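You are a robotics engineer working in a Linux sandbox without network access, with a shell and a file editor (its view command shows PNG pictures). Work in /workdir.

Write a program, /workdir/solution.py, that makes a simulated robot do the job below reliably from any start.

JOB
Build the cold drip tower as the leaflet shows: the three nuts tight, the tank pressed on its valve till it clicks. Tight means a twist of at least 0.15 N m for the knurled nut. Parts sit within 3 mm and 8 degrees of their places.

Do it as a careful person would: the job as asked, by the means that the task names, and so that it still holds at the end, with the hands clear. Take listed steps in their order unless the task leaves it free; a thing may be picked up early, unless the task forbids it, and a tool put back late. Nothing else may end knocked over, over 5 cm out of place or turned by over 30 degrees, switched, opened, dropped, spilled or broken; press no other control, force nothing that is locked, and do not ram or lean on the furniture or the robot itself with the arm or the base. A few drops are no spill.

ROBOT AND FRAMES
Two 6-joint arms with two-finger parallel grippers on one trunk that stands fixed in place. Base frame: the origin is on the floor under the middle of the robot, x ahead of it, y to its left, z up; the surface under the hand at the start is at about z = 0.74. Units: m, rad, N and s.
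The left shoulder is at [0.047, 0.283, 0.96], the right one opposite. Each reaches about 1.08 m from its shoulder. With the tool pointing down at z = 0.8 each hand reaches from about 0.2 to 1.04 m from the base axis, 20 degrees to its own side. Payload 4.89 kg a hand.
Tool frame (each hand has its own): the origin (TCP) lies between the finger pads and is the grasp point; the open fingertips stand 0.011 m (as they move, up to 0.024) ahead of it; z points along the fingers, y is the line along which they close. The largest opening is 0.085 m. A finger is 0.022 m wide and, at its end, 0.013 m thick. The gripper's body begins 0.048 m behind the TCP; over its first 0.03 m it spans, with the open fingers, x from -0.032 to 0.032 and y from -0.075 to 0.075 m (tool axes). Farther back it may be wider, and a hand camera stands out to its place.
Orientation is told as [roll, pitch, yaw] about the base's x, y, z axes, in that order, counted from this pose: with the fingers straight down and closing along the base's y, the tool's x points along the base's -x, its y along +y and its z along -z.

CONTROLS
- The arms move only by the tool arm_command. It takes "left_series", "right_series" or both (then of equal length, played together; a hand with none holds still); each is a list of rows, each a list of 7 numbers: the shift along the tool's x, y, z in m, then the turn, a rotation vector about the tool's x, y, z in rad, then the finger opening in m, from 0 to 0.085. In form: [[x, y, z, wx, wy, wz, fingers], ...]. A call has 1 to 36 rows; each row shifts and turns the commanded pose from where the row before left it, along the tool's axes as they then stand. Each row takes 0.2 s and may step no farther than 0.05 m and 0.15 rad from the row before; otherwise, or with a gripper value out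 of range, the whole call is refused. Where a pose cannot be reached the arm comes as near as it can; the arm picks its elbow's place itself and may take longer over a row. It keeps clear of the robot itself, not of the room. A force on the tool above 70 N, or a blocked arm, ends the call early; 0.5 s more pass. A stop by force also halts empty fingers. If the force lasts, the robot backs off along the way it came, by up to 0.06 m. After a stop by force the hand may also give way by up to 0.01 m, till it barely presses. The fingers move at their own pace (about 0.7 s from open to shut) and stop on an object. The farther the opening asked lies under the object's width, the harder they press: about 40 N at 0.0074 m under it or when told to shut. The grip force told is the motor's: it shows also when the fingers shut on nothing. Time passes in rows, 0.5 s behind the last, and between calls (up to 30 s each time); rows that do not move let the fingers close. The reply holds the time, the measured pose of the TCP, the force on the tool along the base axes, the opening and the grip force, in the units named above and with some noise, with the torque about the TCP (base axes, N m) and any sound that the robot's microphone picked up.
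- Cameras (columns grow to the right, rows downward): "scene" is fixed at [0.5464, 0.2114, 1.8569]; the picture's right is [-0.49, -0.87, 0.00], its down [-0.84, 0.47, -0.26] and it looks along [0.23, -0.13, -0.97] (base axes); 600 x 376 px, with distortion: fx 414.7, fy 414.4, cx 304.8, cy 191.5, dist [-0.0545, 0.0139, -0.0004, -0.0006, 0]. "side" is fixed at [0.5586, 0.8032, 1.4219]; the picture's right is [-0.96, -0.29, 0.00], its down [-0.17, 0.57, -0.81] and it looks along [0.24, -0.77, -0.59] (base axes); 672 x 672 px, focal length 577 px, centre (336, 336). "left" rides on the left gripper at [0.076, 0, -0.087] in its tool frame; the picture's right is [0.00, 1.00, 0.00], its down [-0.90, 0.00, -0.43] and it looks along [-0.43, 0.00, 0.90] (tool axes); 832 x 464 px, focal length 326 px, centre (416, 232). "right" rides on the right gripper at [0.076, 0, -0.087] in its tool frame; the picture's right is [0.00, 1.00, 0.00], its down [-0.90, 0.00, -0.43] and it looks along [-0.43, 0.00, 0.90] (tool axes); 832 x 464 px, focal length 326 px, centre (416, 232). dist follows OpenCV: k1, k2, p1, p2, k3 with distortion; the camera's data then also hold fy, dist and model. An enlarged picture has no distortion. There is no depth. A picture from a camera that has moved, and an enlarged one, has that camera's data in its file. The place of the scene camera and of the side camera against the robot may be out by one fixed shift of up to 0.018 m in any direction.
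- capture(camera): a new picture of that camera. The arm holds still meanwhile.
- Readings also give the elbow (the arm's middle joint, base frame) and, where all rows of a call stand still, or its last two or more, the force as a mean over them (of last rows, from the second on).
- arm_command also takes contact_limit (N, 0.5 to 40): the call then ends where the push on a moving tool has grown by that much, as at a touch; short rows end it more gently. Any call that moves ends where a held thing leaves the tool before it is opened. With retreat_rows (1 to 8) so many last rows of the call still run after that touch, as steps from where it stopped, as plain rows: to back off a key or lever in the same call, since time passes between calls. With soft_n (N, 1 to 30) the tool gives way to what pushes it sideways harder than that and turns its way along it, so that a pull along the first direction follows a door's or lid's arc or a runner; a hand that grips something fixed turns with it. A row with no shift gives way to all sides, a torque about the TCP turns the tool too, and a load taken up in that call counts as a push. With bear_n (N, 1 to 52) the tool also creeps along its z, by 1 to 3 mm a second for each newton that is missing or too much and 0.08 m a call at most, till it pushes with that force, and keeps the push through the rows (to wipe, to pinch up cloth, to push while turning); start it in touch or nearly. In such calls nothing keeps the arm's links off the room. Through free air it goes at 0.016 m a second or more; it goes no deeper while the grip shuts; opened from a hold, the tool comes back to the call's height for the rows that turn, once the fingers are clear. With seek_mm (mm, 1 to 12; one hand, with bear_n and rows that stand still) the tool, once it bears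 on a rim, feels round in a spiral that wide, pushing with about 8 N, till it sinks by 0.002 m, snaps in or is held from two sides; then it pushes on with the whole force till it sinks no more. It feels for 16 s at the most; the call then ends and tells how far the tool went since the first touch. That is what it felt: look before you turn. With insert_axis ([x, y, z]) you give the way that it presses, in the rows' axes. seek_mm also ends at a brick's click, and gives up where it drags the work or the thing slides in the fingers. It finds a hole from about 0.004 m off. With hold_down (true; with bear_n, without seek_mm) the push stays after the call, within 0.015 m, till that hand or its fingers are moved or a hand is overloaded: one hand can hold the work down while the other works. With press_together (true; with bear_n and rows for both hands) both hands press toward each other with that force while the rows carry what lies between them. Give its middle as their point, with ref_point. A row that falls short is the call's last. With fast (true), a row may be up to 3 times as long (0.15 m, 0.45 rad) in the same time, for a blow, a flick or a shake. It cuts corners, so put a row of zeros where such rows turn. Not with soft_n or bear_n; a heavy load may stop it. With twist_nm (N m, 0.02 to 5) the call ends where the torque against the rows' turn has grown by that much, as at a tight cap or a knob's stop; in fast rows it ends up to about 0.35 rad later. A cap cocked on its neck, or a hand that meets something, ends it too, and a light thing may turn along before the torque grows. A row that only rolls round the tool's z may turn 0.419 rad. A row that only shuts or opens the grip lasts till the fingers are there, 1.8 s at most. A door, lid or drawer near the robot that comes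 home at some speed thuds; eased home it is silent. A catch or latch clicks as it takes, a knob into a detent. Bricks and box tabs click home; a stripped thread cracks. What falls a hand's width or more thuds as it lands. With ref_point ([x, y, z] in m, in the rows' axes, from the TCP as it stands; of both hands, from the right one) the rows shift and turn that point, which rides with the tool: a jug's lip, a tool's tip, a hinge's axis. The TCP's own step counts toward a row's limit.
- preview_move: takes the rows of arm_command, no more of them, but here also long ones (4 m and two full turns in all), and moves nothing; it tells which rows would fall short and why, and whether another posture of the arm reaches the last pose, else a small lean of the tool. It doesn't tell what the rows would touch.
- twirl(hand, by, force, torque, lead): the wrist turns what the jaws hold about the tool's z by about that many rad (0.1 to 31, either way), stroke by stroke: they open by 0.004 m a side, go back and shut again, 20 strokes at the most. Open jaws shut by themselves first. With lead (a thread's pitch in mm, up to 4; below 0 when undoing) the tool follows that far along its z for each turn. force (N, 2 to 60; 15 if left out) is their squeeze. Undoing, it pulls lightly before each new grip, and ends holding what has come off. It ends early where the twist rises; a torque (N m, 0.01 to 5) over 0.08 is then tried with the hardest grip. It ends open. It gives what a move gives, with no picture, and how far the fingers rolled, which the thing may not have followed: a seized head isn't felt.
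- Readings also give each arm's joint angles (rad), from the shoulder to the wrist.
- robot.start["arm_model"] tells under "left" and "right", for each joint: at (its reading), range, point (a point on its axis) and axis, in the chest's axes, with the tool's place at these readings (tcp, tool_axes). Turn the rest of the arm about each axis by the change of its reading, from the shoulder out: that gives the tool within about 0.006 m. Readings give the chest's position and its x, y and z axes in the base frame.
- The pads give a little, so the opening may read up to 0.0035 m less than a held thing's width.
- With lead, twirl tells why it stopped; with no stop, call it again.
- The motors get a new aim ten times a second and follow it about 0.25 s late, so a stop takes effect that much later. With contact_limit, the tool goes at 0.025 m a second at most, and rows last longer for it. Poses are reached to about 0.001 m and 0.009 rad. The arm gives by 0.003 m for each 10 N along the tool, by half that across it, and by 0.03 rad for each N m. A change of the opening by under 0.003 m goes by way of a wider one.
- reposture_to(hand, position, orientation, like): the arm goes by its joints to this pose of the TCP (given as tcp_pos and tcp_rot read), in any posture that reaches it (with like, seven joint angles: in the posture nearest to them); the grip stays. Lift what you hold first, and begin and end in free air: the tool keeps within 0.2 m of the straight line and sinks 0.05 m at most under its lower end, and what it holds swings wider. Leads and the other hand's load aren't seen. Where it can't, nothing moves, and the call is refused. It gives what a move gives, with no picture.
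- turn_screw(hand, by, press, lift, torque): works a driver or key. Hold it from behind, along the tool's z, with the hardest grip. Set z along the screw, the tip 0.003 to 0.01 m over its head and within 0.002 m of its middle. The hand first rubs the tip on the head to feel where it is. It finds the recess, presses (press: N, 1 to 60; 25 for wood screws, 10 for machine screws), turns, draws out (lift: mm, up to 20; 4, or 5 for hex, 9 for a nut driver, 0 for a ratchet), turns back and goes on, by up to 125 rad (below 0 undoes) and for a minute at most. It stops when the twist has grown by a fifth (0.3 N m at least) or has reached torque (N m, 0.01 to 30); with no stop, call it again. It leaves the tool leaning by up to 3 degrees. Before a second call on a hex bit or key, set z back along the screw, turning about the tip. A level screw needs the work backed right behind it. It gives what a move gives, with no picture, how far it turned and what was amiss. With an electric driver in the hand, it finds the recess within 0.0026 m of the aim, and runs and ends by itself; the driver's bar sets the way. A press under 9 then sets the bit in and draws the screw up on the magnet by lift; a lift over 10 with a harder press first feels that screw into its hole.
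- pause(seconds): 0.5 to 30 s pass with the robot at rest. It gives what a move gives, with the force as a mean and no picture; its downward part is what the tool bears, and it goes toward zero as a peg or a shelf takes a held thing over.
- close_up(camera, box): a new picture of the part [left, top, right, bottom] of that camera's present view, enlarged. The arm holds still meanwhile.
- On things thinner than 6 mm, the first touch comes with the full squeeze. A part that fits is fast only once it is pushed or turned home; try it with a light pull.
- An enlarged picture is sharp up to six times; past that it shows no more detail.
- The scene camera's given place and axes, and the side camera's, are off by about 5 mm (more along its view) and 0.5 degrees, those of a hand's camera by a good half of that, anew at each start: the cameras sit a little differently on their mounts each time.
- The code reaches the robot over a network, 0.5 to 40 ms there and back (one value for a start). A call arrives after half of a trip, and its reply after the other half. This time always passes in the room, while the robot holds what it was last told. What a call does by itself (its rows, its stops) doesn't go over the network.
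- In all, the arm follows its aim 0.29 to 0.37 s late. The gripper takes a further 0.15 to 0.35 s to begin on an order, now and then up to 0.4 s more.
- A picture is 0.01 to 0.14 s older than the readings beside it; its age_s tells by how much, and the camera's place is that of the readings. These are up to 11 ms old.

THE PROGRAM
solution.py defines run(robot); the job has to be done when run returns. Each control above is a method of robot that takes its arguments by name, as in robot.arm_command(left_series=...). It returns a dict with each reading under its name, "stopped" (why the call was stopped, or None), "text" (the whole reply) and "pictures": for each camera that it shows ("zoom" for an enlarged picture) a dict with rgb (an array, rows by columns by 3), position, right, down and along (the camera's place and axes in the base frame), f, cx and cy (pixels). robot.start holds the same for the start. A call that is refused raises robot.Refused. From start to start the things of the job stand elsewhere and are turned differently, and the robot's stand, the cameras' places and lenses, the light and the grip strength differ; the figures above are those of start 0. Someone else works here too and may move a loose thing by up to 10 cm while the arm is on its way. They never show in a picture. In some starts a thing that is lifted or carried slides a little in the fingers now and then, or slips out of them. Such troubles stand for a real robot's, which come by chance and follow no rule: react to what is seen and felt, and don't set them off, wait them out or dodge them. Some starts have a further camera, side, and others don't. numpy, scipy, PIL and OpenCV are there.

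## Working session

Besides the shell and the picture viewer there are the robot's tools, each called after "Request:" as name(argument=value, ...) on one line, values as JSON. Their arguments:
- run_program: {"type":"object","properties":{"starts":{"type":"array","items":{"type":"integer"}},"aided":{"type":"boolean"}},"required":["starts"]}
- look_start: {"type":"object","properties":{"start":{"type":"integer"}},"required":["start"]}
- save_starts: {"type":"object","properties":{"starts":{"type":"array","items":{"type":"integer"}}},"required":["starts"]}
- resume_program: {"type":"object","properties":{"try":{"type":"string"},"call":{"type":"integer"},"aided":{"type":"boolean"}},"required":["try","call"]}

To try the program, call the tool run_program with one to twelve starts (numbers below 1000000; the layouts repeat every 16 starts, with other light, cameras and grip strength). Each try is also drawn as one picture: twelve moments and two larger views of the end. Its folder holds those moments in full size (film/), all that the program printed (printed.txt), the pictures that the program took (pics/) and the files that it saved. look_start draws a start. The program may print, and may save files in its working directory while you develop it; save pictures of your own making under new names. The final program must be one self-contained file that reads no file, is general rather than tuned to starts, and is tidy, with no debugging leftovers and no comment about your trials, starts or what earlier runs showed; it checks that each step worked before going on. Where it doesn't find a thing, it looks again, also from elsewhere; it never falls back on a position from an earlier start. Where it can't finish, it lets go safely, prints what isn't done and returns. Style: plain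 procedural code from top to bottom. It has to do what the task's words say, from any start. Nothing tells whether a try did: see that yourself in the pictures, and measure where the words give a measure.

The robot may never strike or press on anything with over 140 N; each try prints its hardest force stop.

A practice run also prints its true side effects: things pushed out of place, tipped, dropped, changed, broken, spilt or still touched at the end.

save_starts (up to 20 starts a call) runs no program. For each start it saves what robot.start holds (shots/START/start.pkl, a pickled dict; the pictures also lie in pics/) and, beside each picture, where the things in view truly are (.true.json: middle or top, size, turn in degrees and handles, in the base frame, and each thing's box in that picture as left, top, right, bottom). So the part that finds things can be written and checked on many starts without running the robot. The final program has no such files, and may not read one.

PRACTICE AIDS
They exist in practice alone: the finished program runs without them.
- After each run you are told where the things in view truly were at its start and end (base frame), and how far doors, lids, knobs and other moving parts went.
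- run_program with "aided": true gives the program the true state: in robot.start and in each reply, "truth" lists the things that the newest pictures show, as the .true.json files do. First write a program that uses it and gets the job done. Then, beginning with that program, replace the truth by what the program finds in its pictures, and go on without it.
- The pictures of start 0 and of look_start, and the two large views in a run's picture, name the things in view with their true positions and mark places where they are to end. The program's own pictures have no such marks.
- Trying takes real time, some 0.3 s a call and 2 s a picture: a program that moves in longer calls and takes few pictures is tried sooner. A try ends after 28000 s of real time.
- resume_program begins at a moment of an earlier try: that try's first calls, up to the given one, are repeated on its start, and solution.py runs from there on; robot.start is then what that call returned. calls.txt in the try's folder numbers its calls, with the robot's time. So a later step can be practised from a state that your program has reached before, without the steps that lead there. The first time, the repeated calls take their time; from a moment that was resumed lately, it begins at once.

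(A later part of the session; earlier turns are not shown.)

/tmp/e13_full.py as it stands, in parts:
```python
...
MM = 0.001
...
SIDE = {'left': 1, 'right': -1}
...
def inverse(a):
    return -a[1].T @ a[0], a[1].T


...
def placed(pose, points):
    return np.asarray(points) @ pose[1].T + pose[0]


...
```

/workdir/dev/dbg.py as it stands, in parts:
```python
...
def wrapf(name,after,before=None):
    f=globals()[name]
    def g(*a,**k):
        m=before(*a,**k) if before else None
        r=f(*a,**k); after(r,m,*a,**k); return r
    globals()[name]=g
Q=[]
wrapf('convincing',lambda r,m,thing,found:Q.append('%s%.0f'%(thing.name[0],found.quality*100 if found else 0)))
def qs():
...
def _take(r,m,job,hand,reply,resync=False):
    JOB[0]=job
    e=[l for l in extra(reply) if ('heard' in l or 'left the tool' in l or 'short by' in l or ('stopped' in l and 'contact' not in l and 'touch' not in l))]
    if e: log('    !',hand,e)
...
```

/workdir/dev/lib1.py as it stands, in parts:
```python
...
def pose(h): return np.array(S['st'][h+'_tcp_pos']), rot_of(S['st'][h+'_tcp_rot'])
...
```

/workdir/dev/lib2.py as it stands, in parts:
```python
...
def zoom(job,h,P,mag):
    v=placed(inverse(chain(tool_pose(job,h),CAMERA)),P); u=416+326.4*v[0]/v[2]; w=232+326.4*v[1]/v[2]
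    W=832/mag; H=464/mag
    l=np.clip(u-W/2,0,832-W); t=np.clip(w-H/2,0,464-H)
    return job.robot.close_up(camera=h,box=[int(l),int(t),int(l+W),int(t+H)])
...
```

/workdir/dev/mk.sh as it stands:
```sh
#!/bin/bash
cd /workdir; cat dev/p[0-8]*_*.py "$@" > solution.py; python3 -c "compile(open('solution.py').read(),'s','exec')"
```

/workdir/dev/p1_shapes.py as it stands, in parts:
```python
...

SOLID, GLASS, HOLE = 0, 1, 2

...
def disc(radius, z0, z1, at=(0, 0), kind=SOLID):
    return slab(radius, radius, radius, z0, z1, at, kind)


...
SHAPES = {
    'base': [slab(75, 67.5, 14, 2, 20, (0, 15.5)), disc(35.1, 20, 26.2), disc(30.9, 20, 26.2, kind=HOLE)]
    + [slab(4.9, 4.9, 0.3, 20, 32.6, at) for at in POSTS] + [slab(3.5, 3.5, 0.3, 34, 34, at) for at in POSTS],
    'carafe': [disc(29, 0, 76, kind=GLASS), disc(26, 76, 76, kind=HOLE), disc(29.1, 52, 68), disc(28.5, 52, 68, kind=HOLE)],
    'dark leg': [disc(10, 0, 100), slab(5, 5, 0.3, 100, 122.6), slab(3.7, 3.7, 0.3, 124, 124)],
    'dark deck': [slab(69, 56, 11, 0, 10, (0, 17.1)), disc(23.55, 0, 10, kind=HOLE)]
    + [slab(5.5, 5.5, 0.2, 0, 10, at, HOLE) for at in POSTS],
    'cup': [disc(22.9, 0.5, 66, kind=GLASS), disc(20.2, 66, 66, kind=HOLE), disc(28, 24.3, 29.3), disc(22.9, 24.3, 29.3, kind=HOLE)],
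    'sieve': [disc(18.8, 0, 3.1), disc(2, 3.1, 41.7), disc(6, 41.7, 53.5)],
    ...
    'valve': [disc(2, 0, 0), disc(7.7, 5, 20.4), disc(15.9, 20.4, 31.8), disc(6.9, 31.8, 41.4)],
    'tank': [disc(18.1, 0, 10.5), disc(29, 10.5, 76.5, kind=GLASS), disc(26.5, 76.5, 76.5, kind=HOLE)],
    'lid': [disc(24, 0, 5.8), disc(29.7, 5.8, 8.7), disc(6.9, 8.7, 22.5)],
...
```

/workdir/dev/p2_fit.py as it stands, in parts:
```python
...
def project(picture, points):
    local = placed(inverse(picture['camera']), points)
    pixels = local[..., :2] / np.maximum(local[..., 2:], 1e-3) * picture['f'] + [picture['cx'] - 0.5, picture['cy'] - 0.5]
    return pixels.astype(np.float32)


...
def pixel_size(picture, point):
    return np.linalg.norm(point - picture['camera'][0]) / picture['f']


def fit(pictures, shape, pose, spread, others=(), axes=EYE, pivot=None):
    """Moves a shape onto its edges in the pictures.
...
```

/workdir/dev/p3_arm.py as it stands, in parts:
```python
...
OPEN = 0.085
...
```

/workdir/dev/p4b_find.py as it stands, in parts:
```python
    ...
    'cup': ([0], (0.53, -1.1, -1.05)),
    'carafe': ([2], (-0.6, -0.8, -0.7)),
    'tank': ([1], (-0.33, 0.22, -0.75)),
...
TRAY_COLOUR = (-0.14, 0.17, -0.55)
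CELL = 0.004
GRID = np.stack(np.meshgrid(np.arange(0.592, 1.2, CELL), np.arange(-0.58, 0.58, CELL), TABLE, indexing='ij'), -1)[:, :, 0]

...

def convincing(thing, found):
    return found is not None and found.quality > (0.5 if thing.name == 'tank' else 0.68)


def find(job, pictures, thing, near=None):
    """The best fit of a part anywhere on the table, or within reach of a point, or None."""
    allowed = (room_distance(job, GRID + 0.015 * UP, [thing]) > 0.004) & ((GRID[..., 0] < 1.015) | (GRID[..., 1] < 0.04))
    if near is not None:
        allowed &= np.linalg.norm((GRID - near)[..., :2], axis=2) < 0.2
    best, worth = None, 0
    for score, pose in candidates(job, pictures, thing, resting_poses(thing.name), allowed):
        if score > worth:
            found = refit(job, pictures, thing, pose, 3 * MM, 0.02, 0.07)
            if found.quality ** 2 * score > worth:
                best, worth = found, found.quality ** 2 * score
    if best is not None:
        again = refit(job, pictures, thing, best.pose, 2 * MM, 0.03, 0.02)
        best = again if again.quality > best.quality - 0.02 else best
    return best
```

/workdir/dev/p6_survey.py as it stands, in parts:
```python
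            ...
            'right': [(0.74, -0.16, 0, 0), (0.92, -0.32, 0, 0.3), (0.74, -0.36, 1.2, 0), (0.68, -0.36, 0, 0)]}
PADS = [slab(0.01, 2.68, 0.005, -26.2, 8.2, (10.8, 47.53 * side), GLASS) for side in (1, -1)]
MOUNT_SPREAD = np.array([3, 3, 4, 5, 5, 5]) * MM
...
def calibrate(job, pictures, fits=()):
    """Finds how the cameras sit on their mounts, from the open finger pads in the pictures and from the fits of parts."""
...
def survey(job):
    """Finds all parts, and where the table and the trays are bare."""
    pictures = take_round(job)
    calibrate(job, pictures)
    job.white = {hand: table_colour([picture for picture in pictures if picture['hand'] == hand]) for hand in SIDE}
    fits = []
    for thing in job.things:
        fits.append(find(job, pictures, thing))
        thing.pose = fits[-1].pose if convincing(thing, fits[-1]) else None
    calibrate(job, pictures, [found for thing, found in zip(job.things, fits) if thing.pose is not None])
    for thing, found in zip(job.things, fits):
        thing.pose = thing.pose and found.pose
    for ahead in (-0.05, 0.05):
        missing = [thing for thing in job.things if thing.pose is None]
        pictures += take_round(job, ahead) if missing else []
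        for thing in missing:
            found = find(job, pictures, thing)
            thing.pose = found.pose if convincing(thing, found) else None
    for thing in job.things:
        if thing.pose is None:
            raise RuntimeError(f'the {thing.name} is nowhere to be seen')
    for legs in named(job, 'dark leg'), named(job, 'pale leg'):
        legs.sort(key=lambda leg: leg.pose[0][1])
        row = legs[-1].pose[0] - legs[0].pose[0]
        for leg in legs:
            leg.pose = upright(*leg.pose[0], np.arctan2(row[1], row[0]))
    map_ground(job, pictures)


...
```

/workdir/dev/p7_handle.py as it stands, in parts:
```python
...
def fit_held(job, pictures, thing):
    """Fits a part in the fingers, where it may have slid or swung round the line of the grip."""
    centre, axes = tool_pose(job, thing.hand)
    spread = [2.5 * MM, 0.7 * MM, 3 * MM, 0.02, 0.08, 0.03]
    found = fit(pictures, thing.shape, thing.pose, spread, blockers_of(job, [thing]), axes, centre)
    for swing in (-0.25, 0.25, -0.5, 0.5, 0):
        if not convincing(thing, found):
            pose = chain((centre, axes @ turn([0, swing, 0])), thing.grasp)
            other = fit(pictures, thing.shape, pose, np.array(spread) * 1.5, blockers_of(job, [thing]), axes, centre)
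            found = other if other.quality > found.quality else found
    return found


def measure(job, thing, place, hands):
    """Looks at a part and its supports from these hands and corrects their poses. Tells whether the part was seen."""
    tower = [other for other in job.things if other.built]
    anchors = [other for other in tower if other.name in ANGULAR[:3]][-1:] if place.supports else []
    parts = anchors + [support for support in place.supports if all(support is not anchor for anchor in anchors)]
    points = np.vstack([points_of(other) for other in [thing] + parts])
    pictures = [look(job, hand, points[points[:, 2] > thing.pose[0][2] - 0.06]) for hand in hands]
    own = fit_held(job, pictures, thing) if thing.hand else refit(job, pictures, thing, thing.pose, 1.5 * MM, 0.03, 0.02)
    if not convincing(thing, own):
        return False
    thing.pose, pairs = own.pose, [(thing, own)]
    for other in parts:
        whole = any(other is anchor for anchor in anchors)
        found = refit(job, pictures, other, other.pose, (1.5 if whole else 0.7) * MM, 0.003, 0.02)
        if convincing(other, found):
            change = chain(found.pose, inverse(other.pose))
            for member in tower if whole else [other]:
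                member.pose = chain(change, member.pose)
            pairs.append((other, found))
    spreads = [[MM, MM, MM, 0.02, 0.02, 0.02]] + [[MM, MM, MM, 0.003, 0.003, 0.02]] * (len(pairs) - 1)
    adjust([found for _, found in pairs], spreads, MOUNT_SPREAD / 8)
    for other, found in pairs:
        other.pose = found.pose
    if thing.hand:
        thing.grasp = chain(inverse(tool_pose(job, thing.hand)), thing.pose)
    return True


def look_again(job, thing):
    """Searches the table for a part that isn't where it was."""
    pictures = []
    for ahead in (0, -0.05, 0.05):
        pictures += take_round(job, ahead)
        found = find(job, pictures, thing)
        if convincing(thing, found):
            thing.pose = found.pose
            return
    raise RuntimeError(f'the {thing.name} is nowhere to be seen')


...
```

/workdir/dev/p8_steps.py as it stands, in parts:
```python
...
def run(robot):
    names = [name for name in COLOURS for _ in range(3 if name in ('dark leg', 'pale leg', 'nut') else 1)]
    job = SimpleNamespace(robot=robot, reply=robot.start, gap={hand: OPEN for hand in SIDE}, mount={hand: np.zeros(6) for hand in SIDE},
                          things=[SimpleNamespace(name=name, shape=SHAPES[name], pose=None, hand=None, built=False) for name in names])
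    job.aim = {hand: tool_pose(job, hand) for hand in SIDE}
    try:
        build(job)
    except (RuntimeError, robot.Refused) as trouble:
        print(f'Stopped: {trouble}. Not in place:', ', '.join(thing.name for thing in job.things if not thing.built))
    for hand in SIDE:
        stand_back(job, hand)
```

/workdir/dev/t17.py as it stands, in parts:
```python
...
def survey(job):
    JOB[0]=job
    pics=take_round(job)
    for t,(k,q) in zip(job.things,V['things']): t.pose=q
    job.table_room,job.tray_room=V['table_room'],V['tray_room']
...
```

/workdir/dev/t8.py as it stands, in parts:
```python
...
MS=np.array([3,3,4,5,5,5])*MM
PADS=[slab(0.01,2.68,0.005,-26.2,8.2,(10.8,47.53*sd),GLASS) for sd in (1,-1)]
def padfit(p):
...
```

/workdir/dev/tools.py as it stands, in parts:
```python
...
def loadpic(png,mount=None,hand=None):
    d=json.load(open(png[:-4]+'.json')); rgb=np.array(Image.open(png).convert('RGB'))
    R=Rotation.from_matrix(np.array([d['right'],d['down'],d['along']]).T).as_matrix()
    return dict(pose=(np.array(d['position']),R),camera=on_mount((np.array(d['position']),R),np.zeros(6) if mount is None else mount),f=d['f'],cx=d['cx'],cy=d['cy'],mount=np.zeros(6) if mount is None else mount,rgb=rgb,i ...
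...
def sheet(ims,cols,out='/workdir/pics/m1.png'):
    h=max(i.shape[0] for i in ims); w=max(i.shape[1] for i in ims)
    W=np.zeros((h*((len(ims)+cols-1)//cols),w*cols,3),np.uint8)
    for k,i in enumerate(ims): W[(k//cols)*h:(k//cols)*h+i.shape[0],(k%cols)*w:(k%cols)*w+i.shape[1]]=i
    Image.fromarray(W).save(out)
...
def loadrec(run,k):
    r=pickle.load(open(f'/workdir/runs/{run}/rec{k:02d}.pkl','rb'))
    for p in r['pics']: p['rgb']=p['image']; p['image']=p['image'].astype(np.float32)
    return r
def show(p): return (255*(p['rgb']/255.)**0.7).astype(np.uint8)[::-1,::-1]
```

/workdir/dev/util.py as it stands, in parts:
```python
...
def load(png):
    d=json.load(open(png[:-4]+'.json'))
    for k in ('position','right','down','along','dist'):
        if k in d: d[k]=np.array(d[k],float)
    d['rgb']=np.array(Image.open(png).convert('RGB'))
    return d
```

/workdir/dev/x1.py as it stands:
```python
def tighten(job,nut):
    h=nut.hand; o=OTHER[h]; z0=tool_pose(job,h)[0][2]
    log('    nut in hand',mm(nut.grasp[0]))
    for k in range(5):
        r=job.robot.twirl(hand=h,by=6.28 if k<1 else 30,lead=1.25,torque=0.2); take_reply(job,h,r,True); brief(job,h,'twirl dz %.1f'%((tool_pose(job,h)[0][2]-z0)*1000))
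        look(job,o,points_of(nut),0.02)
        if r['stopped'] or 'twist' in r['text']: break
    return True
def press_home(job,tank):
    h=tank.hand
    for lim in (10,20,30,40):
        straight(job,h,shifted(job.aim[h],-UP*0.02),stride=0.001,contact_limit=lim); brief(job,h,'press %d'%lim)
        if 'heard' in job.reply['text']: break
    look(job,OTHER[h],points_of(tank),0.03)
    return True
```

Request:
run_program(starts=[27,22,23,21], aided=true)

```text
start 27: the program ran to its end; ended at 1771 s after 945 calls; force stops 0; side effects: none; picture: runs/021_start27/film.png
truly, at the start (base frame, m): tower base middle [0.768, 0.075, 0.757], turned 6.0 degrees; dark leg middle [0.928, -0.085, 0.807], turned -90.0 degrees; pale leg middle [0.866, -0.085, 0.798], turned -90.0 degrees; dark leg middle [0.928, -0.165, 0.807], turned -90.0 degrees; pale leg middle [0.866, -0.165, 0.798], turned -90.0 degrees; dark leg middle [0.928, -0.245, 0.807], turned -90.0 degrees; pale leg middle [0.866, -0.245, 0.798], turned -90.0 degrees; dark deck middle [0.875, 0.43, 0.766], turned -90.0 degrees; pale deck middle [0.725, 0.43, 0.766], turned -90.0 degrees; coffee carafe middle [0.785, -0.253, 0.783], turned -90.0 degrees; filter cup middle [0.695, -0.246, 0.778], turned -171.0 degrees; filter sieve middle [0.797, -0.09, 0.772], turned 26.0 degrees; shower plate middle [0.757, 0.236, 0.751], turned 178.0 degrees; drip valve middle [0.904, -0.304, 0.761], turned -50.0 degrees; tank lid middle [0.707, -0.351, 0.751], turned -23.0 degrees; knurled nut middle [0.728, 0.308, 0.753], turned 47.0 degrees
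truly, at the end (base frame, m): tower base middle [0.751, 0.056, 0.757], turned -90.0 degrees; dark leg middle [0.928, -0.085, 0.807], turned -90.0 degrees; pale leg middle [0.866, -0.085, 0.798], turned -90.0 degrees; dark leg middle [0.928, -0.165, 0.807], turned -90.0 degrees; pale leg middle [0.866, -0.165, 0.798], turned -90.0 degrees; dark leg middle [0.928, -0.245, 0.807], turned -90.0 degrees; pale leg middle [0.866, -0.245, 0.798], turned -90.0 degrees; dark deck middle [0.875, 0.43, 0.766], turned -90.0 degrees; pale deck middle [0.725, 0.43, 0.766], turned -90.0 degrees; coffee carafe middle [0.785, -0.253, 0.783], turned -90.0 degrees; filter cup middle [0.695, -0.246, 0.778], turned -171.0 degrees; filter sieve middle [0.797, -0.09, 0.772], turned 26.0 degrees; shower plate middle [0.757, 0.236, 0.751], turned 178.0 degrees; drip valve middle [0.904, -0.304, 0.761], turned -50.0 degrees; tank lid middle [0.707, -0.351, 0.751], turned -23.0 degrees; knurled nut middle [0.728, 0.308, 0.753], turned 47.0 degrees
The base is in place.
Stopped: the carafe does not go into its place. Not in place: dark deck, pale deck, dark leg, dark leg, dark leg, pale leg, pale leg, pale leg, cup, carafe, tank, lid, valve, nut, nut, nut, plate, sieve

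start 22: the program ran to its end; ended at 1755 s after 955 calls; force stops 0; side effects: none; picture: runs/021_start22/film.png
truly, at the start (base frame, m): tower base middle [0.822, -0.028, 0.757], turned -78.0 degrees; dark leg middle [0.928, -0.185, 0.807], turned -90.0 degrees; pale leg middle [0.866, -0.185, 0.798], turned -90.0 degrees; dark leg middle [0.928, -0.265, 0.807], turned -90.0 degrees; pale leg middle [0.866, -0.265, 0.798], turned -90.0 degrees; dark leg middle [0.928, -0.345, 0.807], turned -90.0 degrees; pale leg middle [0.866, -0.345, 0.798], turned -90.0 degrees; dark deck middle [0.861, 0.341, 0.766], turned -90.0 degrees; pale deck middle [0.711, 0.342, 0.766], turned -90.0 degrees; coffee carafe middle [0.761, -0.3, 0.783], turned -64.0 degrees; filter cup middle [0.683, -0.078, 0.773], turned 162.0 degrees; filter sieve middle [0.815, -0.175, 0.772], turned -22.0 degrees; shower plate middle [0.662, 0.12, 0.751], turned 179.0 degrees; drip valve middle [0.734, -0.218, 0.766], turned -66.0 degrees; tank lid middle [0.718, -0.446, 0.751], turned 4.0 degrees; knurled nut middle [0.985, 0.362, 0.748], turned -12.0 degrees
truly, at the end (base frame, m): tower base middle [0.787, 0.092, 0.757], turned -90.0 degrees; dark leg middle [0.928, -0.185, 0.807], turned -90.0 degrees; pale leg middle [0.866, -0.185, 0.798], turned -90.0 degrees; dark leg middle [0.928, -0.265, 0.807], turned -90.0 degrees; pale leg middle [0.866, -0.265, 0.798], turned -90.0 degrees; dark leg middle [0.928, -0.345, 0.807], turned -90.0 degrees; pale leg middle [0.866, -0.345, 0.798], turned -90.0 degrees; dark deck middle [0.861, 0.341, 0.766], turned -90.0 degrees; pale deck middle [0.711, 0.342, 0.766], turned -90.0 degrees; coffee carafe middle [0.761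, -0.3, 0.783], turned -64.0 degrees; filter cup middle [0.683, -0.078, 0.773], turned 162.0 degrees; filter sieve middle [0.815, -0.175, 0.772], turned -22.0 degrees; shower plate middle [0.662, 0.12, 0.751], turned 179.0 degrees; drip valve middle [0.734, -0.218, 0.766], turned -66.0 degrees; tank lid middle [0.718, -0.446, 0.751], turned 4.0 degrees; knurled nut middle [0.985, 0.362, 0.748], turned -12.0 degrees
The base is in place.
Stopped: the carafe does not go into its place. Not in place: dark deck, pale deck, dark leg, dark leg, dark leg, pale leg, pale leg, pale leg, cup, carafe, tank, lid, valve, nut, nut, nut, plate, sieve

start 23: the program ran to its end; ended at 1758 s after 940 calls; force stops 0; side effects: none; picture: runs/021_start23/film.png
truly, at the start (base frame, m): tower base middle [0.79, 0.099, 0.757], turned -110.0 degrees; dark leg middle [0.928, -0.085, 0.807], turned -90.0 degrees; pale leg middle [0.866, -0.085, 0.798], turned -90.0 degrees; dark leg middle [0.928, -0.165, 0.807], turned -90.0 degrees; pale leg middle [0.866, -0.165, 0.798], turned -90.0 degrees; dark leg middle [0.928, -0.245, 0.807], turned -90.0 degrees; pale leg middle [0.866, -0.245, 0.798], turned -90.0 degrees; dark deck middle [0.88, 0.437, 0.766], turned -88.0 degrees; pale deck middle [0.731, 0.433, 0.766], turned -88.0 degrees; coffee carafe middle [0.69, -0.155, 0.783], turned -69.0 degrees; filter cup middle [0.964, 0.026, 0.773], turned -50.0 degrees; filter sieve middle [0.792, -0.188, 0.772], turned 3.0 degrees; shower plate middle [0.786, 0.245, 0.751], turned 161.0 degrees; drip valve middle [0.672, -0.266, 0.766], turned -5.0 degrees; tank lid middle [0.892, -0.394, 0.751], turned -111.0 degrees; knurled nut middle [0.966, 0.239, 0.748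], turned 171.0 degrees
truly, at the end (base frame, m): tower base middle [0.753, 0.056, 0.757], turned -90.0 degrees; dark leg middle [0.928, -0.085, 0.807], turned -90.0 degrees; pale leg middle [0.866, -0.085, 0.798], turned -90.0 degrees; dark leg middle [0.928, -0.165, 0.807], turned -90.0 degrees; pale leg middle [0.866, -0.165, 0.798], turned -90.0 degrees; dark leg middle [0.928, -0.245, 0.807], turned -90.0 degrees; pale leg middle [0.866, -0.245, 0.798], turned -90.0 degrees; dark deck middle [0.88, 0.437, 0.766], turned -88.0 degrees; pale deck middle [0.731, 0.433, 0.766], turned -88.0 degrees; coffee carafe middle [0.69, -0.155, 0.783], turned -69.0 degrees; filter cup middle [0.964, 0.026, 0.773], turned -50.0 degrees; filter sieve middle [0.792, -0.188, 0.772], turned 3.0 degrees; shower plate middle [0.786, 0.245, 0.751], turned 161.0 degrees; drip valve middle [0.672, -0.266, 0.766], turned -5.0 degrees; tank lid middle [0.892, -0.394, 0.751], turned -111.0 degrees; knurled nut middle [0.966, 0.239, 0.748], turned 171.0 degrees
The base is in place.
Stopped: the carafe does not go into its place. Not in place: dark deck, pale deck, dark leg, dark leg, dark leg, pale leg, pale leg, pale leg, cup, carafe, tank, lid, valve, nut, nut, nut, plate, sieve

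start 21: the program ran to its end; ended at 1748 s after 930 calls; force stops 0; side effects: none; picture: runs/021_start21/film.png
truly, at the start (base frame, m): tower base middle [0.806, 0.043, 0.757], turned 76.0 degrees; dark leg middle [0.928, -0.185, 0.807], turned -90.0 degrees; pale leg middle [0.866, -0.185, 0.798], turned -90.0 degrees; dark leg middle [0.928, -0.265, 0.807], turned -90.0 degrees; pale leg middle [0.866, -0.265, 0.798], turned -90.0 degrees; dark leg middle [0.928, -0.345, 0.807], turned -90.0 degrees; pale leg middle [0.866, -0.345, 0.798], turned -90.0 degrees; dark deck middle [0.872, 0.324, 0.766], turned -91.0 degrees; pale deck middle [0.722, 0.328, 0.766], turned -91.0 degrees; coffee carafe middle [0.801, -0.272, 0.783], turned 42.0 degrees; filter cup middle [1.046, -0.247, 0.773], turned -84.0 degrees; filter sieve middle [0.895, -0.098, 0.767], turned -61.0 degrees; shower plate middle [0.668, 0.066, 0.751], turned -137.0 degrees; drip valve middle [0.642, -0.019, 0.761], turned 23.0 degrees; tank lid middle [0.703, -0.319, 0.756], turned -16.0 degrees; knurled nut middle [0.989, 0.026, 0.748], turned -112.0 degrees
truly, at the end (base frame, m): tower base middle [0.776, 0.069, 0.757], turned -90.0 degrees; dark leg middle [0.928, -0.185, 0.807], turned -90.0 degrees; pale leg middle [0.866, -0.185, 0.798], turned -90.0 degrees; dark leg middle [0.928, -0.265, 0.807], turned -90.0 degrees; pale leg middle [0.866, -0.265, 0.798], turned -90.0 degrees; dark leg middle [0.928, -0.345, 0.807], turned -90.0 degrees; pale leg middle [0.866, -0.345, 0.798], turned -90.0 degrees; dark deck middle [0.872, 0.324, 0.766], turned -91.0 degrees; pale deck middle [0.722, 0.328, 0.766], turned -91.0 degrees; coffee carafe middle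 [0.801, -0.272, 0.783], turned 42.0 degrees; filter cup middle [1.046, -0.247, 0.773], turned -84.0 degrees; filter sieve middle [0.895, -0.098, 0.767], turned -61.0 degrees; shower plate middle [0.668, 0.066, 0.751], turned -137.0 degrees; drip valve middle [0.642, -0.019, 0.761], turned 23.0 degrees; tank lid middle [0.703, -0.319, 0.756], turned -16.0 degrees; knurled nut middle [0.989, 0.026, 0.748], turned -112.0 degrees
The base is in place.
Stopped: the carafe does not go into its place. Not in place: dark deck, pale deck, dark leg, dark leg, dark leg, pale leg, pale leg, pale leg, cup, carafe, tank, lid, valve, nut, nut, nut, plate, sieve
```

```bash
cd /workdir; head -14 runs/021_start27/log.txt | cut -c1-220; for s in 21 22 23; do head -1 runs/021_start$s/log.txt; grep -m1 -A4 "MOVE carafe" runs/021_start$s/log.txt; done; ls runs/021_start27/pics | head -32 | tr '\n' ' '; df -h /workdir | tail -1
```

```text
  31 SURVEY b92 d89 p94 d92 d88 d88 p94 p93 p90 c79 c89 t55 l90 v83 n82 n88 n92 p85 s96 cpu 41 [-1.5 2.4 0.7 1.0 3.6 -2.6] [2.1 -0.2 -0.2 -1.9 -2.6 -0.4]
  31 SITE [736.0 56.0 740.0] y-90.0 l0.0 [] cpu 44
  31 == MOVE base [769.9 58.7 740.5] y5.4 l0.2 to [736.0 56.0 740.0] y-90.0 l0.0
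  81   pick True left tilt 0 b88 gap 0.07 29.6 d [0.2 0.1 -0.6]
  87   meas1 True b82 b82 b82 b82 b82 b82 moved [0.2 0.3 0.4] seat moved [0.0 0.0 0.0] off [-1.1 0.1 14.1] y-0.2 l0.4 TRUE[0.6 -0.1 -2.1] y-90 l1
  98     ! left ["stopped in row 7 (left hand): the force on the tool changed by as much as was asked; the commanded pose now lies on the row's line, as far along as th"]
  98   lower [-0.1 -0.0 -0.1] from [-0.3 0.2 3.7] F [-0.2, -0.5, -8.0] stop
 102   meas2 True b85 moved [-0.5 -0.4 -0.3] seat moved [0.0 0.0 0.0] off [-0.5 -0.4 -0.3] y0.1 l0.3 TRUE[-0.0 0.4 0.3] y-90 l0
 102   => True base [735.5 55.6 739.7] y-89.9 l0.3 seat [-0.5 -0.4 -0.3]
 102 == MOVE carafe [785.6 -253.8 746.1] y0.2 l0.7 to [735.5 55.7 759.7] y-89.9 l0.0
 141   look_again carafe c62 c91 [785.6 -253.8 746.2] y0.0 l0.8
 141   pick False right tilt 0  gap 0.0852 0.0 d [0.1 -0.0 0.1]
 177   look_again carafe c63 c91 [785.5 -253.9 746.3] y0.0 l0.7
 177   pick False right tilt 0  gap 0.0852 0.0 d [-0.1 -0.0 0.1]
  31 SURVEY b90 d90 p95 d91 d90 d87 p96 p94 p94 c79 c91 t63 l92 v95 n80 n79 n92 p95 s88 cpu 31 [-0.5 1.5 -2.3 2.6 2.2 -0.3] [1.0 1.2 -4.5 -3.2 -3.2 0.7]
 106 == MOVE carafe [800.8 -272.0 745.7] y0.1 l0.5 to [759.9 68.4 760.0] y-90.1 l0.0
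 148   look_again carafe c60 c92 [800.9 -272.1 745.7] y0.0 l0.7
 148   pick False right tilt 0  gap 0.0854 0.0 d [0.1 -0.0 -0.0]
 184   look_again carafe c60 c93 [801.0 -272.2 745.3] y0.0 l0.7
 184   pick False right tilt 0  gap 0.0851 0.1 d [0.1 -0.1 -0.4]
  90 SURVEY b84 d76 p80 d86 d85 d86 p92 p88 p86 c83 c88 t57 l95 v87 n79 n77 n66 p90 s95 n88 cpu 41 [2.6 1.9 -4.9 -1.5 -5.1 1.9] [-1.0 -1.3 0.7 5.2 3.0 -4.4]
 121 == MOVE carafe [762.9 -300.7 745.0] y-0.3 l1.0 to [772.2 92.6 759.8] y-89.7 l0.0
 159   look_again carafe c57 c91 [762.6 -301.0 744.9] y0.0 l0.9
 159   pick False right tilt 15  gap 0.0852 0.0 d [-0.3 -0.4 -0.1]
 195   look_again carafe c60 c92 [762.7 -301.0 744.7] y0.0 l0.9
 195   pick False right tilt 15  gap 0.0852 0.1 d [0.0 0.0 -0.2]
  31 SURVEY b89 d89 p94 d90 d92 d87 p94 p95 p93 c79 c93 t57 l94 v91 n85 n92 n88 p91 s96 cpu 35 [1.2 3.8 0.7 -3.5 0.7 3.5] [2.9 1.0 -0.2 2.2 2.7 -0.9]
  93 == MOVE carafe [690.2 -154.4 745.8] y-0.0 l0.7 to [736.6 55.9 760.0] y-89.9 l0.0
 127   look_again carafe c57 c91 [690.2 -154.6 745.4] y-0.0 l0.5
 127   pick False left tilt 0  gap 0.0854 0.1 d [0.1 -0.2 -0.3]
 165   look_again carafe c58 c92 [690.1 -154.6 745.6] y-0.0 l0.5
 165   pick False left tilt 0  gap 0.0853 0.1 d [-0.1 -0.1 0.1]
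000_left.json 000_left.png 000_right.json 000_right.png 000_scene.json 000_scene.png 000_side.json 000_side.png 003_left.json 003_left.png 006_left.json 006_left.png 008_left.json 008_left.png 011_left.json 011_left.png 015_right.json 015_right.png 017_right.json 017_right.png 020_right.json 020_right.png 022_right.json 022_right.png 026_zoom.json 026_zoom.png 042_zoom.json 042_zoom.png 055_zoom.json 055_zoom.png 059_zoom.json 059_zoom.png /dev/vda        252G  4.0G   78G   5% /
```

```bash
cd /workdir; cat >> dev/tools.py <<'E'
def runpic(run,name):
    V=pickle.load(open(f'/workdir/runs/{run}/survey.pkl','rb')); f=f'/workdir/runs/{run}/pics/{name}.png'
    d=json.load(open(f[:-4]+'.json')); hand=('left' if 'left' in name else 'right') if 'zoom' not in name else None
    return V,f
def drawq(pic,found,up=1):
    im=cv2.resize((255*(np.clip(pic['image'],0,255)/255.)**0.7).astype(np.uint8),None,fx=up,fy=up,interpolation=cv2.INTER_CUBIC)
    for f in found:
        for p,own,planes,w in f.marks:
            if p['image'] is not pic['image']: continue
            P=placed(f.pose,own); e=np.abs((placed(inverse(p['camera']),P)*planes).sum(1)); fine=max(1.5*pixel_size(p,f.pose[0]),0.3*MM)
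            for (u,v),good in zip((project(pic,P)+0.5)*up-0.5,(w>0.05)&(e<0.7*fine)): cv2.circle(im,(int(u*16),int(v*16)),20,(0,255,0) if good else (255,0,0),-1,cv2.LINE_AA,4)
    return im[::-1,::-1]
def rec(run,k):
    r=pickle.load(open(f'/workdir/runs/{run}/rec{k:03d}.pkl','rb'))
    for p in r['pics']: p['rgb']=cv2.imdecode(p['image'],1); p['image']=p['rgb'].astype(np.float32)
    r['job']=SimpleNamespace(things=[SimpleNamespace(name=n,shape=SHAPES[n],pose=p,hand=h) for n,p,h in r['things']]); r['thing']=r['job'].things[r['index']]
    return r
E
cat > /tmp/a.py <<'E'
exec(open('/workdir/dev/tools.py').read())
ims=[]
for run in ('021_start27','021_start22'):
    V=pickle.load(open(f'/workdir/runs/{run}/survey.pkl','rb')); f=sorted(glob.glob(f'/workdir/runs/{run}/pics/*zoom.png'))[3]
    p=loadpic(f,V['mount']['right'],'right'); pose=[q for n,q in V['things'] if n=='carafe'][0]
    F=fit([p],SHAPES['carafe'],pose,[1.5*MM]*3+[0.005,0.005,0]); print(F.quality,p['f'])
    ims+=[drawq(p,[F])[:,130:700]]
sheet(ims,2)
E
python3 /tmp/a.py
```

```text
0.6199524940617577 764.9
0.5697399527186762 676.1
```

View /workdir/pics/m1.png

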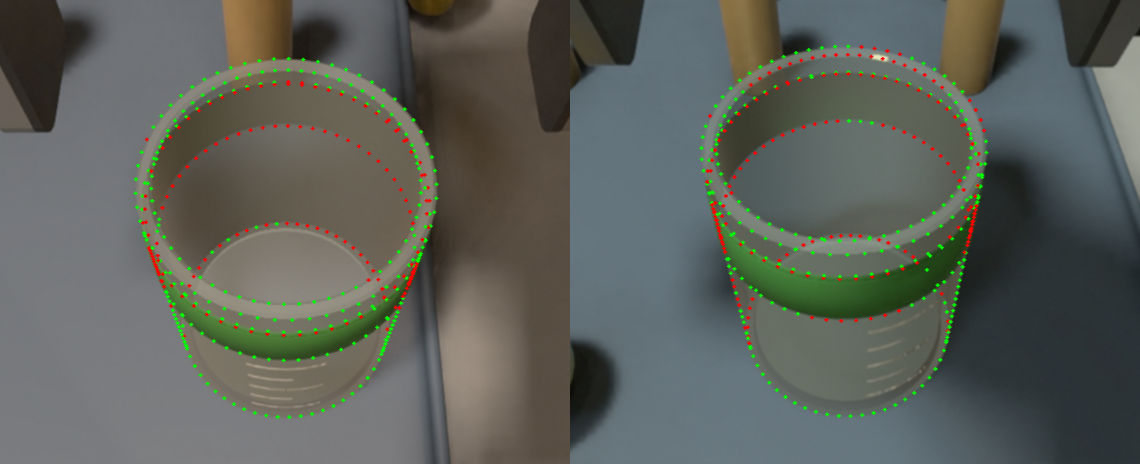

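```bash
cd /workdir; cat > /tmp/a.py <<'E'
exec(open('/workdir/dev/tools.py').read())
def svpics(run):
    V=pickle.load(open(f'/workdir/runs/{run}/survey.pkl','rb'))
    fs=[f for f in sorted(glob.glob(f'/workdir/runs/{run}/pics/*.png')) if ('left' in f or 'right' in f) and '000_' not in f][:8]
    return V,[loadpic(f,V['mount']['left' if 'left' in f else 'right']) for f in fs]
ALT={'carafe':[[disc(29,0,76),disc(29.1,52,68),disc(26,z,76,kind=HOLE)] for z in (2,3,4)],
 'cup':[[disc(22.9,0.5,66),disc(28,24.3,29.3),disc(20.2,z,66,kind=HOLE)] for z in (2,3,4,6)],
 'tank':[[disc(18.1,0,10.5),disc(29,10.5,76.5),disc(26.5,z,76.5,kind=HOLE)] for z in (12,13,14,16)]}
for run in ('021_start27','021_start22','021_start21','021_start23'):
    V,pics=svpics(run); row=[]
    for n in ALT:
        pose=[q for k,q in V['things'] if k==n][0]; oth=[(SHAPES[k],q) for k,q in V['things'] if k!=n]
        row+=[n]+[round(100*fit(pics,sh,pose,[1.5*MM]*3+[0.005,0.005,0],oth).quality) for sh in [SHAPES[n]]+ALT[n]]
    p=loadpic(sorted(glob.glob(f'/workdir/runs/{run}/pics/*zoom.png'))[3],V['mount']['right'],'right')
    print(*row,'zoom',[round(100*fit([p],sh,[q for k,q in V['things'] if k=='carafe'][0],[1.5*MM]*3+[0.005,0.005,0]).quality) for sh in [SHAPES['carafe']]+ALT['carafe']])
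ims=[]
for run,k in (('019_start80',None),('019_start16',None),('019_start32',None),('019_start96',None)):
    for f in sorted(glob.glob(f'/workdir/runs/{run}/rec*.pkl')):
        r=loadrec(run,int(f[-6:-4]))
        if r['name'] in('cup','tank') and r['tag']=='over' and len(ims)<4: ims+=[cv2.resize(show(p)[:,180:650],None,fx=0.6,fy=0.6) for p in r['pics']]
print(len(ims)); sheet(ims,4)
E
python3 /tmp/a.py
```

```text
carafe 91 88 90 91 cup 81 86 86 86 87 tank 56 78 79 81 82 zoom [62, 85, 83, 87]
carafe 92 88 90 91 cup 85 88 87 87 87 tank 58 84 83 82 85 zoom [57, 74, 73, 75]
carafe 92 90 91 91 cup 79 85 85 85 85 tank 63 84 85 85 84 zoom [0, 0, 0, 0]
carafe 93 94 95 94 cup 80 87 86 87 86 tank 57 78 79 82 83 zoom [0, 0, 0, 0]
0Traceback (most recent call last):
  File "/tmp/a.py", line 21, in <module>
    print(len(ims)); sheet(ims,4)
                     ~~~~~^^^^^^^
  File "<string>", line 23, in sheet
ValueError: max() iterable argument is empty
```

```bash
cd /workdir; python3 - <<'E'
import re
def sub(f,*pairs):
    s=open(f).read()
    for a,b in zip(pairs[::2],pairs[1::2]):
        assert a in s,(f,a); s=s.replace(a,b)
    open(f,'w').write(s)
sub('dev/p1_shapes.py',"[disc(29, 0, 76, kind=GLASS), disc(26, 76, 76, kind=HOLE), disc(29.1, 52, 68), disc(28.5, 52, 68, kind=HOLE)]","[disc(29, 0, 76), disc(29.1, 52, 68), disc(26, 4, 76, kind=HOLE)]",
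"[disc(22.9, 0.5, 66, kind=GLASS), disc(20.2, 66, 66, kind=HOLE), disc(28, 24.3, 29.3), disc(22.9, 24.3, 29.3, kind=HOLE)]","[disc(22.9, 0.5, 66), disc(28, 24.3, 29.3), disc(20.2, 4, 66, kind=HOLE)]",
"disc(29, 10.5, 76.5, kind=GLASS), disc(26.5, 76.5, 76.5, kind=HOLE)","disc(29, 10.5, 76.5), disc(26.5, 15, 76.5, kind=HOLE)","SOLID, GLASS, HOLE = 0, 1, 2","SOLID, HOLE = 0, 1")
sub('dev/p6_survey.py',", GLASS) for side",") for side","convincing(thing, fits[-1])","fits[-1].quality > SURE","convincing(thing, found)","found.quality > SURE")
sub('dev/p4b_find.py',"'carafe': ([2],","'carafe': ([1],",'''def convincing(thing, found):
    return found is not None and found.quality > (0.5 if thing.name == 'tank' else 0.68)


''',"","CELL = 0.004\n","SURE, SEEN = 0.68, 0.55  # the quality that a fit needs in a search, and where the part is expected\nCELL = 0.004\n",
"best, worth = None, 0","best, worth = SimpleNamespace(quality=0), 0","if best is not None:","if worth:","or within reach of a point, or None","or within reach of a point")
sub('dev/p7_handle.py',"""        if convincing(thing, found):
            thing.pose = found.pose
            return""","""        if found.quality > SURE:
            thing.pose = found.pose
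            return""","not convincing(thing, found)","found.quality < SEEN","not convincing(thing, own)","own.quality < SEEN","convincing(other, found)","found.quality > SEEN",
'''    pictures = []
    for ahead in (0''','''    job.searches += 1
    if job.searches > 6:
        raise RuntimeError('too many parts went astray')
    pictures = []
    for ahead in (0''')
sub('dev/p8_steps.py',"job = SimpleNamespace(robot=robot, reply=robot.start, gap={hand: OPEN for hand in SIDE}, mount={hand: np.zeros(6) for hand in SIDE},","job = SimpleNamespace(robot=robot, reply=robot.start, searches=0,\n                          gap={hand: OPEN for hand in SIDE}, mount={hand: np.zeros(6) for hand in SIDE},")
sub('dev/dbg.py',"wrapf('convincing',lambda r,m,thing,found:Q.append('%s%.0f'%(thing.name[0],found.quality*100 if found else 0)))","""wrapf('refit',lambda r,m,job,pics,thing,*a:Q.append('%s%.0f'%(thing.name[0],r.quality*100)))
wrapf('fit_held',lambda r,m,job,pics,thing:Q.append('H%.0f'%(r.quality*100)))
def _find(r,m,job,pics,thing,*a): del Q[m:]; Q.append('%s%.0f'%(thing.name[0],r.quality*100))
wrapf('find',_find,lambda *a:len(Q))""","and 'touch' not in l","and 'as was asked' not in l")
open('dev/ed.py','w').write('''def sub(f,*pairs):
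    s=open(f).read()
    for a,b in zip(pairs[::2],pairs[1::2]):
        assert a in s,(f,a); s=s.replace(a,b)
    open(f,'w').write(s)
''')
E
sed -i 's/,GLASS) for sd/) for sd/' dev/t8.py; grep -n "kind == SOLID\|== SOLID\|GLASS" dev/p*.py; dev/mk.sh dev/dbg.py dev/x1.py; python3 dev/t17.py 7 runs/021_start23/survey.pkl | tail -22 | head -4
python3 - <<'E'
exec(open('/workdir/dev/tools.py').read())
fs=[f for f in sorted(glob.glob('/workdir/runs/021_start27/pics/*.png')) if ('left' in f or 'right' in f) and '000_' not in f][:8]
pics=[loadpic(f) for f in fs]
for p in pics: p['tool']=p['hands'][0][1]
job=SimpleNamespace(mount={h:np.zeros(6) for h in SIDE}); calibrate(job,pics); print({h:(v*1000).round(1) for h,v in job.mount.items()})
E
```

```text
dev/p1_shapes.py:107:            if prism[0] == SOLID and through.any():
{'left': array([-1.6,  2.6,  0.3,  1.3,  2.8, -2.1]), 'right': array([ 1.4, -0. , -0.5, -1.1, -1.4, -1. ])}Traceback (most recent call last):
  File "/workdir/dev/t17.py", line 5, in <module>
    V=pickle.load(open(sys.argv[2],'rb')) if len(sys.argv)>2 else None
                  ~~~~^^^^^^^^^^^^^^^^^^
FileNotFoundError: [Errno 2] No such file or directory: 'runs/021_start23/survey.pkl'
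```

```bash
cd /workdir; python3 dev/t17.py 7 /workdir/runs/021_start23/survey.pkl | tail -22 | head -4
```

```text
 528 == MOVE lid [891.7 -393.5 740.1] y0.0 l2.1 to [736.0 56.0 1047.1] y15.0 l0.0
 542   pick True right tilt 15 l90 l90 gap 0.012 0.0 d [0.0 0.0 0.0]
 562 END cpu 62
The base is in place.
```

Request:
run_program(starts=[27,22,23], aided=true)

```text
start 27: the program ran to its end; ended at 934 s after 611 calls; force stops 0; side effects: drip high1 on the floor; drip nut2 is still touched; picture: runs/022_start27/film.png
truly, at the start (base frame, m): tower base middle [0.768, 0.075, 0.757], turned 6.0 degrees; dark leg middle [0.928, -0.085, 0.807], turned -90.0 degrees; pale leg middle [0.866, -0.085, 0.798], turned -90.0 degrees; dark leg middle [0.928, -0.165, 0.807], turned -90.0 degrees; pale leg middle [0.866, -0.165, 0.798], turned -90.0 degrees; dark leg middle [0.928, -0.245, 0.807], turned -90.0 degrees; pale leg middle [0.866, -0.245, 0.798], turned -90.0 degrees; dark deck middle [0.875, 0.43, 0.766], turned -90.0 degrees; pale deck middle [0.725, 0.43, 0.766], turned -90.0 degrees; coffee carafe middle [0.785, -0.253, 0.783], turned -90.0 degrees; filter cup middle [0.695, -0.246, 0.778], turned -171.0 degrees; filter sieve middle [0.797, -0.09, 0.772], turned 26.0 degrees; shower plate middle [0.757, 0.236, 0.751], turned 178.0 degrees; drip valve middle [0.904, -0.304, 0.761], turned -50.0 degrees; tank lid middle [0.707, -0.351, 0.751], turned -23.0 degrees; knurled nut middle [0.728, 0.308, 0.753], turned 47.0 degrees
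truly, at the end (base frame, m): tower base middle [0.765, 0.124, 0.757], turned -38.0 degrees; dark leg middle [0.791, 0.156, 0.822], turned -38.0 degrees; pale leg middle [0.529, 0.36, 0.975], turned -44.0 degrees; dark leg middle [0.702, 0.129, 0.822], turned -38.0 degrees; pale leg middle [0.444, 0.2, 0.01], turned -83.0 degrees; dark leg middle [0.784, 0.064, 0.822], turned -39.0 degrees; pale leg middle [0.796, 0.086, 0.88], turned 107.0 degrees; dark deck middle [0.766, 0.125, 0.865], turned -38.0 degrees; pale deck middle [0.487, 0.352, 0.996], turned -79.0 degrees; coffee carafe middle [0.755, 0.112, 0.798], turned -10.0 degrees; filter cup middle [0.755, 0.113, 0.878], turned -92.0 degrees; filter sieve middle [0.755, 0.113, 0.876], turned 56.0 degrees; shower plate middle [1.037, 0.452, 0.751], turned -125.0 degrees; drip valve middle [0.904, -0.304, 0.761], turned -50.0 degrees; tank lid middle [0.707, -0.351, 0.751], turned -23.0 degrees; knurled nut middle [0.728, 0.308, 0.753], turned 48.0 degrees
The base is in place.
The carafe is in place.
The dark leg is in place.
The dark leg is in place.
The dark leg is in place.
The dark deck is in place.
The cup is in place.
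The sieve is in place.
The plate is in place.
The pale leg is in place.
The pale leg is in place.
The pale leg is in place.
The pale deck is in place.
Stopped: the nut does not go into its place. Not in place: tank, lid, valve, nut, nut, nut

start 22: the program ran to its end; ended at 554 s after 348 calls; force stops 0; side effects: none; picture: runs/022_start22/film.png
truly, at the start (base frame, m): tower base middle [0.822, -0.028, 0.757], turned -78.0 degrees; dark leg middle [0.928, -0.185, 0.807], turned -90.0 degrees; pale leg middle [0.866, -0.185, 0.798], turned -90.0 degrees; dark leg middle [0.928, -0.265, 0.807], turned -90.0 degrees; pale leg middle [0.866, -0.265, 0.798], turned -90.0 degrees; dark leg middle [0.928, -0.345, 0.807], turned -90.0 degrees; pale leg middle [0.866, -0.345, 0.798], turned -90.0 degrees; dark deck middle [0.861, 0.341, 0.766], turned -90.0 degrees; pale deck middle [0.711, 0.342, 0.766], turned -90.0 degrees; coffee carafe middle [0.761, -0.3, 0.783], turned -64.0 degrees; filter cup middle [0.683, -0.078, 0.773], turned 162.0 degrees; filter sieve middle [0.815, -0.175, 0.772], turned -22.0 degrees; shower plate middle [0.662, 0.12, 0.751], turned 179.0 degrees; drip valve middle [0.734, -0.218, 0.766], turned -66.0 degrees; tank lid middle [0.718, -0.446, 0.751], turned 4.0 degrees; knurled nut middle [0.985, 0.362, 0.748], turned -12.0 degrees
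truly, at the end (base frame, m): tower base middle [0.787, 0.091, 0.757], turned -90.0 degrees; dark leg middle [0.828, 0.091, 0.822], turned -90.0 degrees; pale leg middle [0.866, -0.185, 0.798], turned -90.0 degrees; dark leg middle [0.752, 0.143, 0.822], turned -90.0 degrees; pale leg middle [0.866, -0.265, 0.798], turned -90.0 degrees; dark leg middle [0.751, 0.039, 0.822], turned -90.0 degrees; pale leg middle [0.866, -0.345, 0.798], turned -90.0 degrees; dark deck middle [0.789, 0.091, 0.865], turned -90.0 degrees; pale deck middle [0.711, 0.342, 0.766], turned -90.0 degrees; coffee carafe middle [0.772, 0.091, 0.798], turned -38.0 degrees; filter cup middle [0.772, 0.091, 0.878], turned 177.0 degrees; filter sieve middle [0.712, -0.328, 0.772], turned -19.0 degrees; shower plate middle [0.662, 0.12, 0.751], turned 179.0 degrees; drip valve middle [0.734, -0.218, 0.766], turned -66.0 degrees; tank lid middle [0.718, -0.446, 0.751], turned 4.0 degrees; knurled nut middle [0.985, 0.362, 0.748], turned -12.0 degrees
The base is in place.
The carafe is in place.
The dark leg is in place.
The dark leg is in place.
The dark leg is in place.
The dark deck is in place.
The cup is in place.
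Stopped: the sieve does not go into its place. Not in place: pale deck, pale leg, pale leg, pale leg, tank, lid, valve, nut, nut, nut, plate, sieve

start 23: the program ran to its end; ended at 1211 s after 808 calls; force stops 0; side effects: none; picture: runs/022_start23/film.png
truly, at the start (base frame, m): tower base middle [0.79, 0.099, 0.757], turned -110.0 degrees; dark leg middle [0.928, -0.085, 0.807], turned -90.0 degrees; pale leg middle [0.866, -0.085, 0.798], turned -90.0 degrees; dark leg middle [0.928, -0.165, 0.807], turned -90.0 degrees; pale leg middle [0.866, -0.165, 0.798], turned -90.0 degrees; dark leg middle [0.928, -0.245, 0.807], turned -90.0 degrees; pale leg middle [0.866, -0.245, 0.798], turned -90.0 degrees; dark deck middle [0.88, 0.437, 0.766], turned -88.0 degrees; pale deck middle [0.731, 0.433, 0.766], turned -88.0 degrees; coffee carafe middle [0.69, -0.155, 0.783], turned -69.0 degrees; filter cup middle [0.964, 0.026, 0.773], turned -50.0 degrees; filter sieve middle [0.792, -0.188, 0.772], turned 3.0 degrees; shower plate middle [0.786, 0.245, 0.751], turned 161.0 degrees; drip valve middle [0.672, -0.266, 0.766], turned -5.0 degrees; tank lid middle [0.892, -0.394, 0.751], turned -111.0 degrees; knurled nut middle [0.966, 0.239, 0.748], turned 171.0 degrees
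truly, at the end (base frame, m): tower base middle [0.749, 0.055, 0.757], turned -91.0 degrees; dark leg middle [0.789, 0.054, 0.822], turned -91.0 degrees; pale leg middle [0.933, 0.042, 0.76], turned 108.0 degrees; dark leg middle [0.715, 0.108, 0.822], turned -91.0 degrees; pale leg middle [0.715, 0.107, 0.923], turned -91.0 degrees; dark leg middle [0.713, 0.004, 0.822], turned -91.0 degrees; pale leg middle [0.713, 0.004, 0.923], turned -91.0 degrees; dark deck middle [0.751, 0.055, 0.865], turned -91.0 degrees; pale deck middle [0.898, 0.064, 0.745], turned -90.0 degrees; coffee carafe middle [0.733, 0.055, 0.798], turned -57.0 degrees; filter cup middle [0.734, 0.055, 0.878], turned -20.0 degrees; filter sieve middle [0.735, 0.055, 0.876], turned 22.0 degrees; shower plate middle [0.735, 0.055, 0.917], turned 147.0 degrees; drip valve middle [0.672, -0.266, 0.766], turned -5.0 degrees; tank lid middle [0.892, -0.394, 0.751], turned -111.0 degrees; knurled nut middle [0.869, 0.117, 0.761], turned 132.0 degrees
The base is in place.
The carafe is in place.
The dark leg is in place.
The dark leg is in place.
The dark leg is in place.
The dark deck is in place.
The cup is in place.
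The sieve is in place.
The plate is in place.
The pale leg is in place.
The pale leg is in place.
The pale leg is in place.
The pale deck is in place.
Stopped: the nut does not go into its place. Not in place: tank, lid, valve, nut, nut, nut
```

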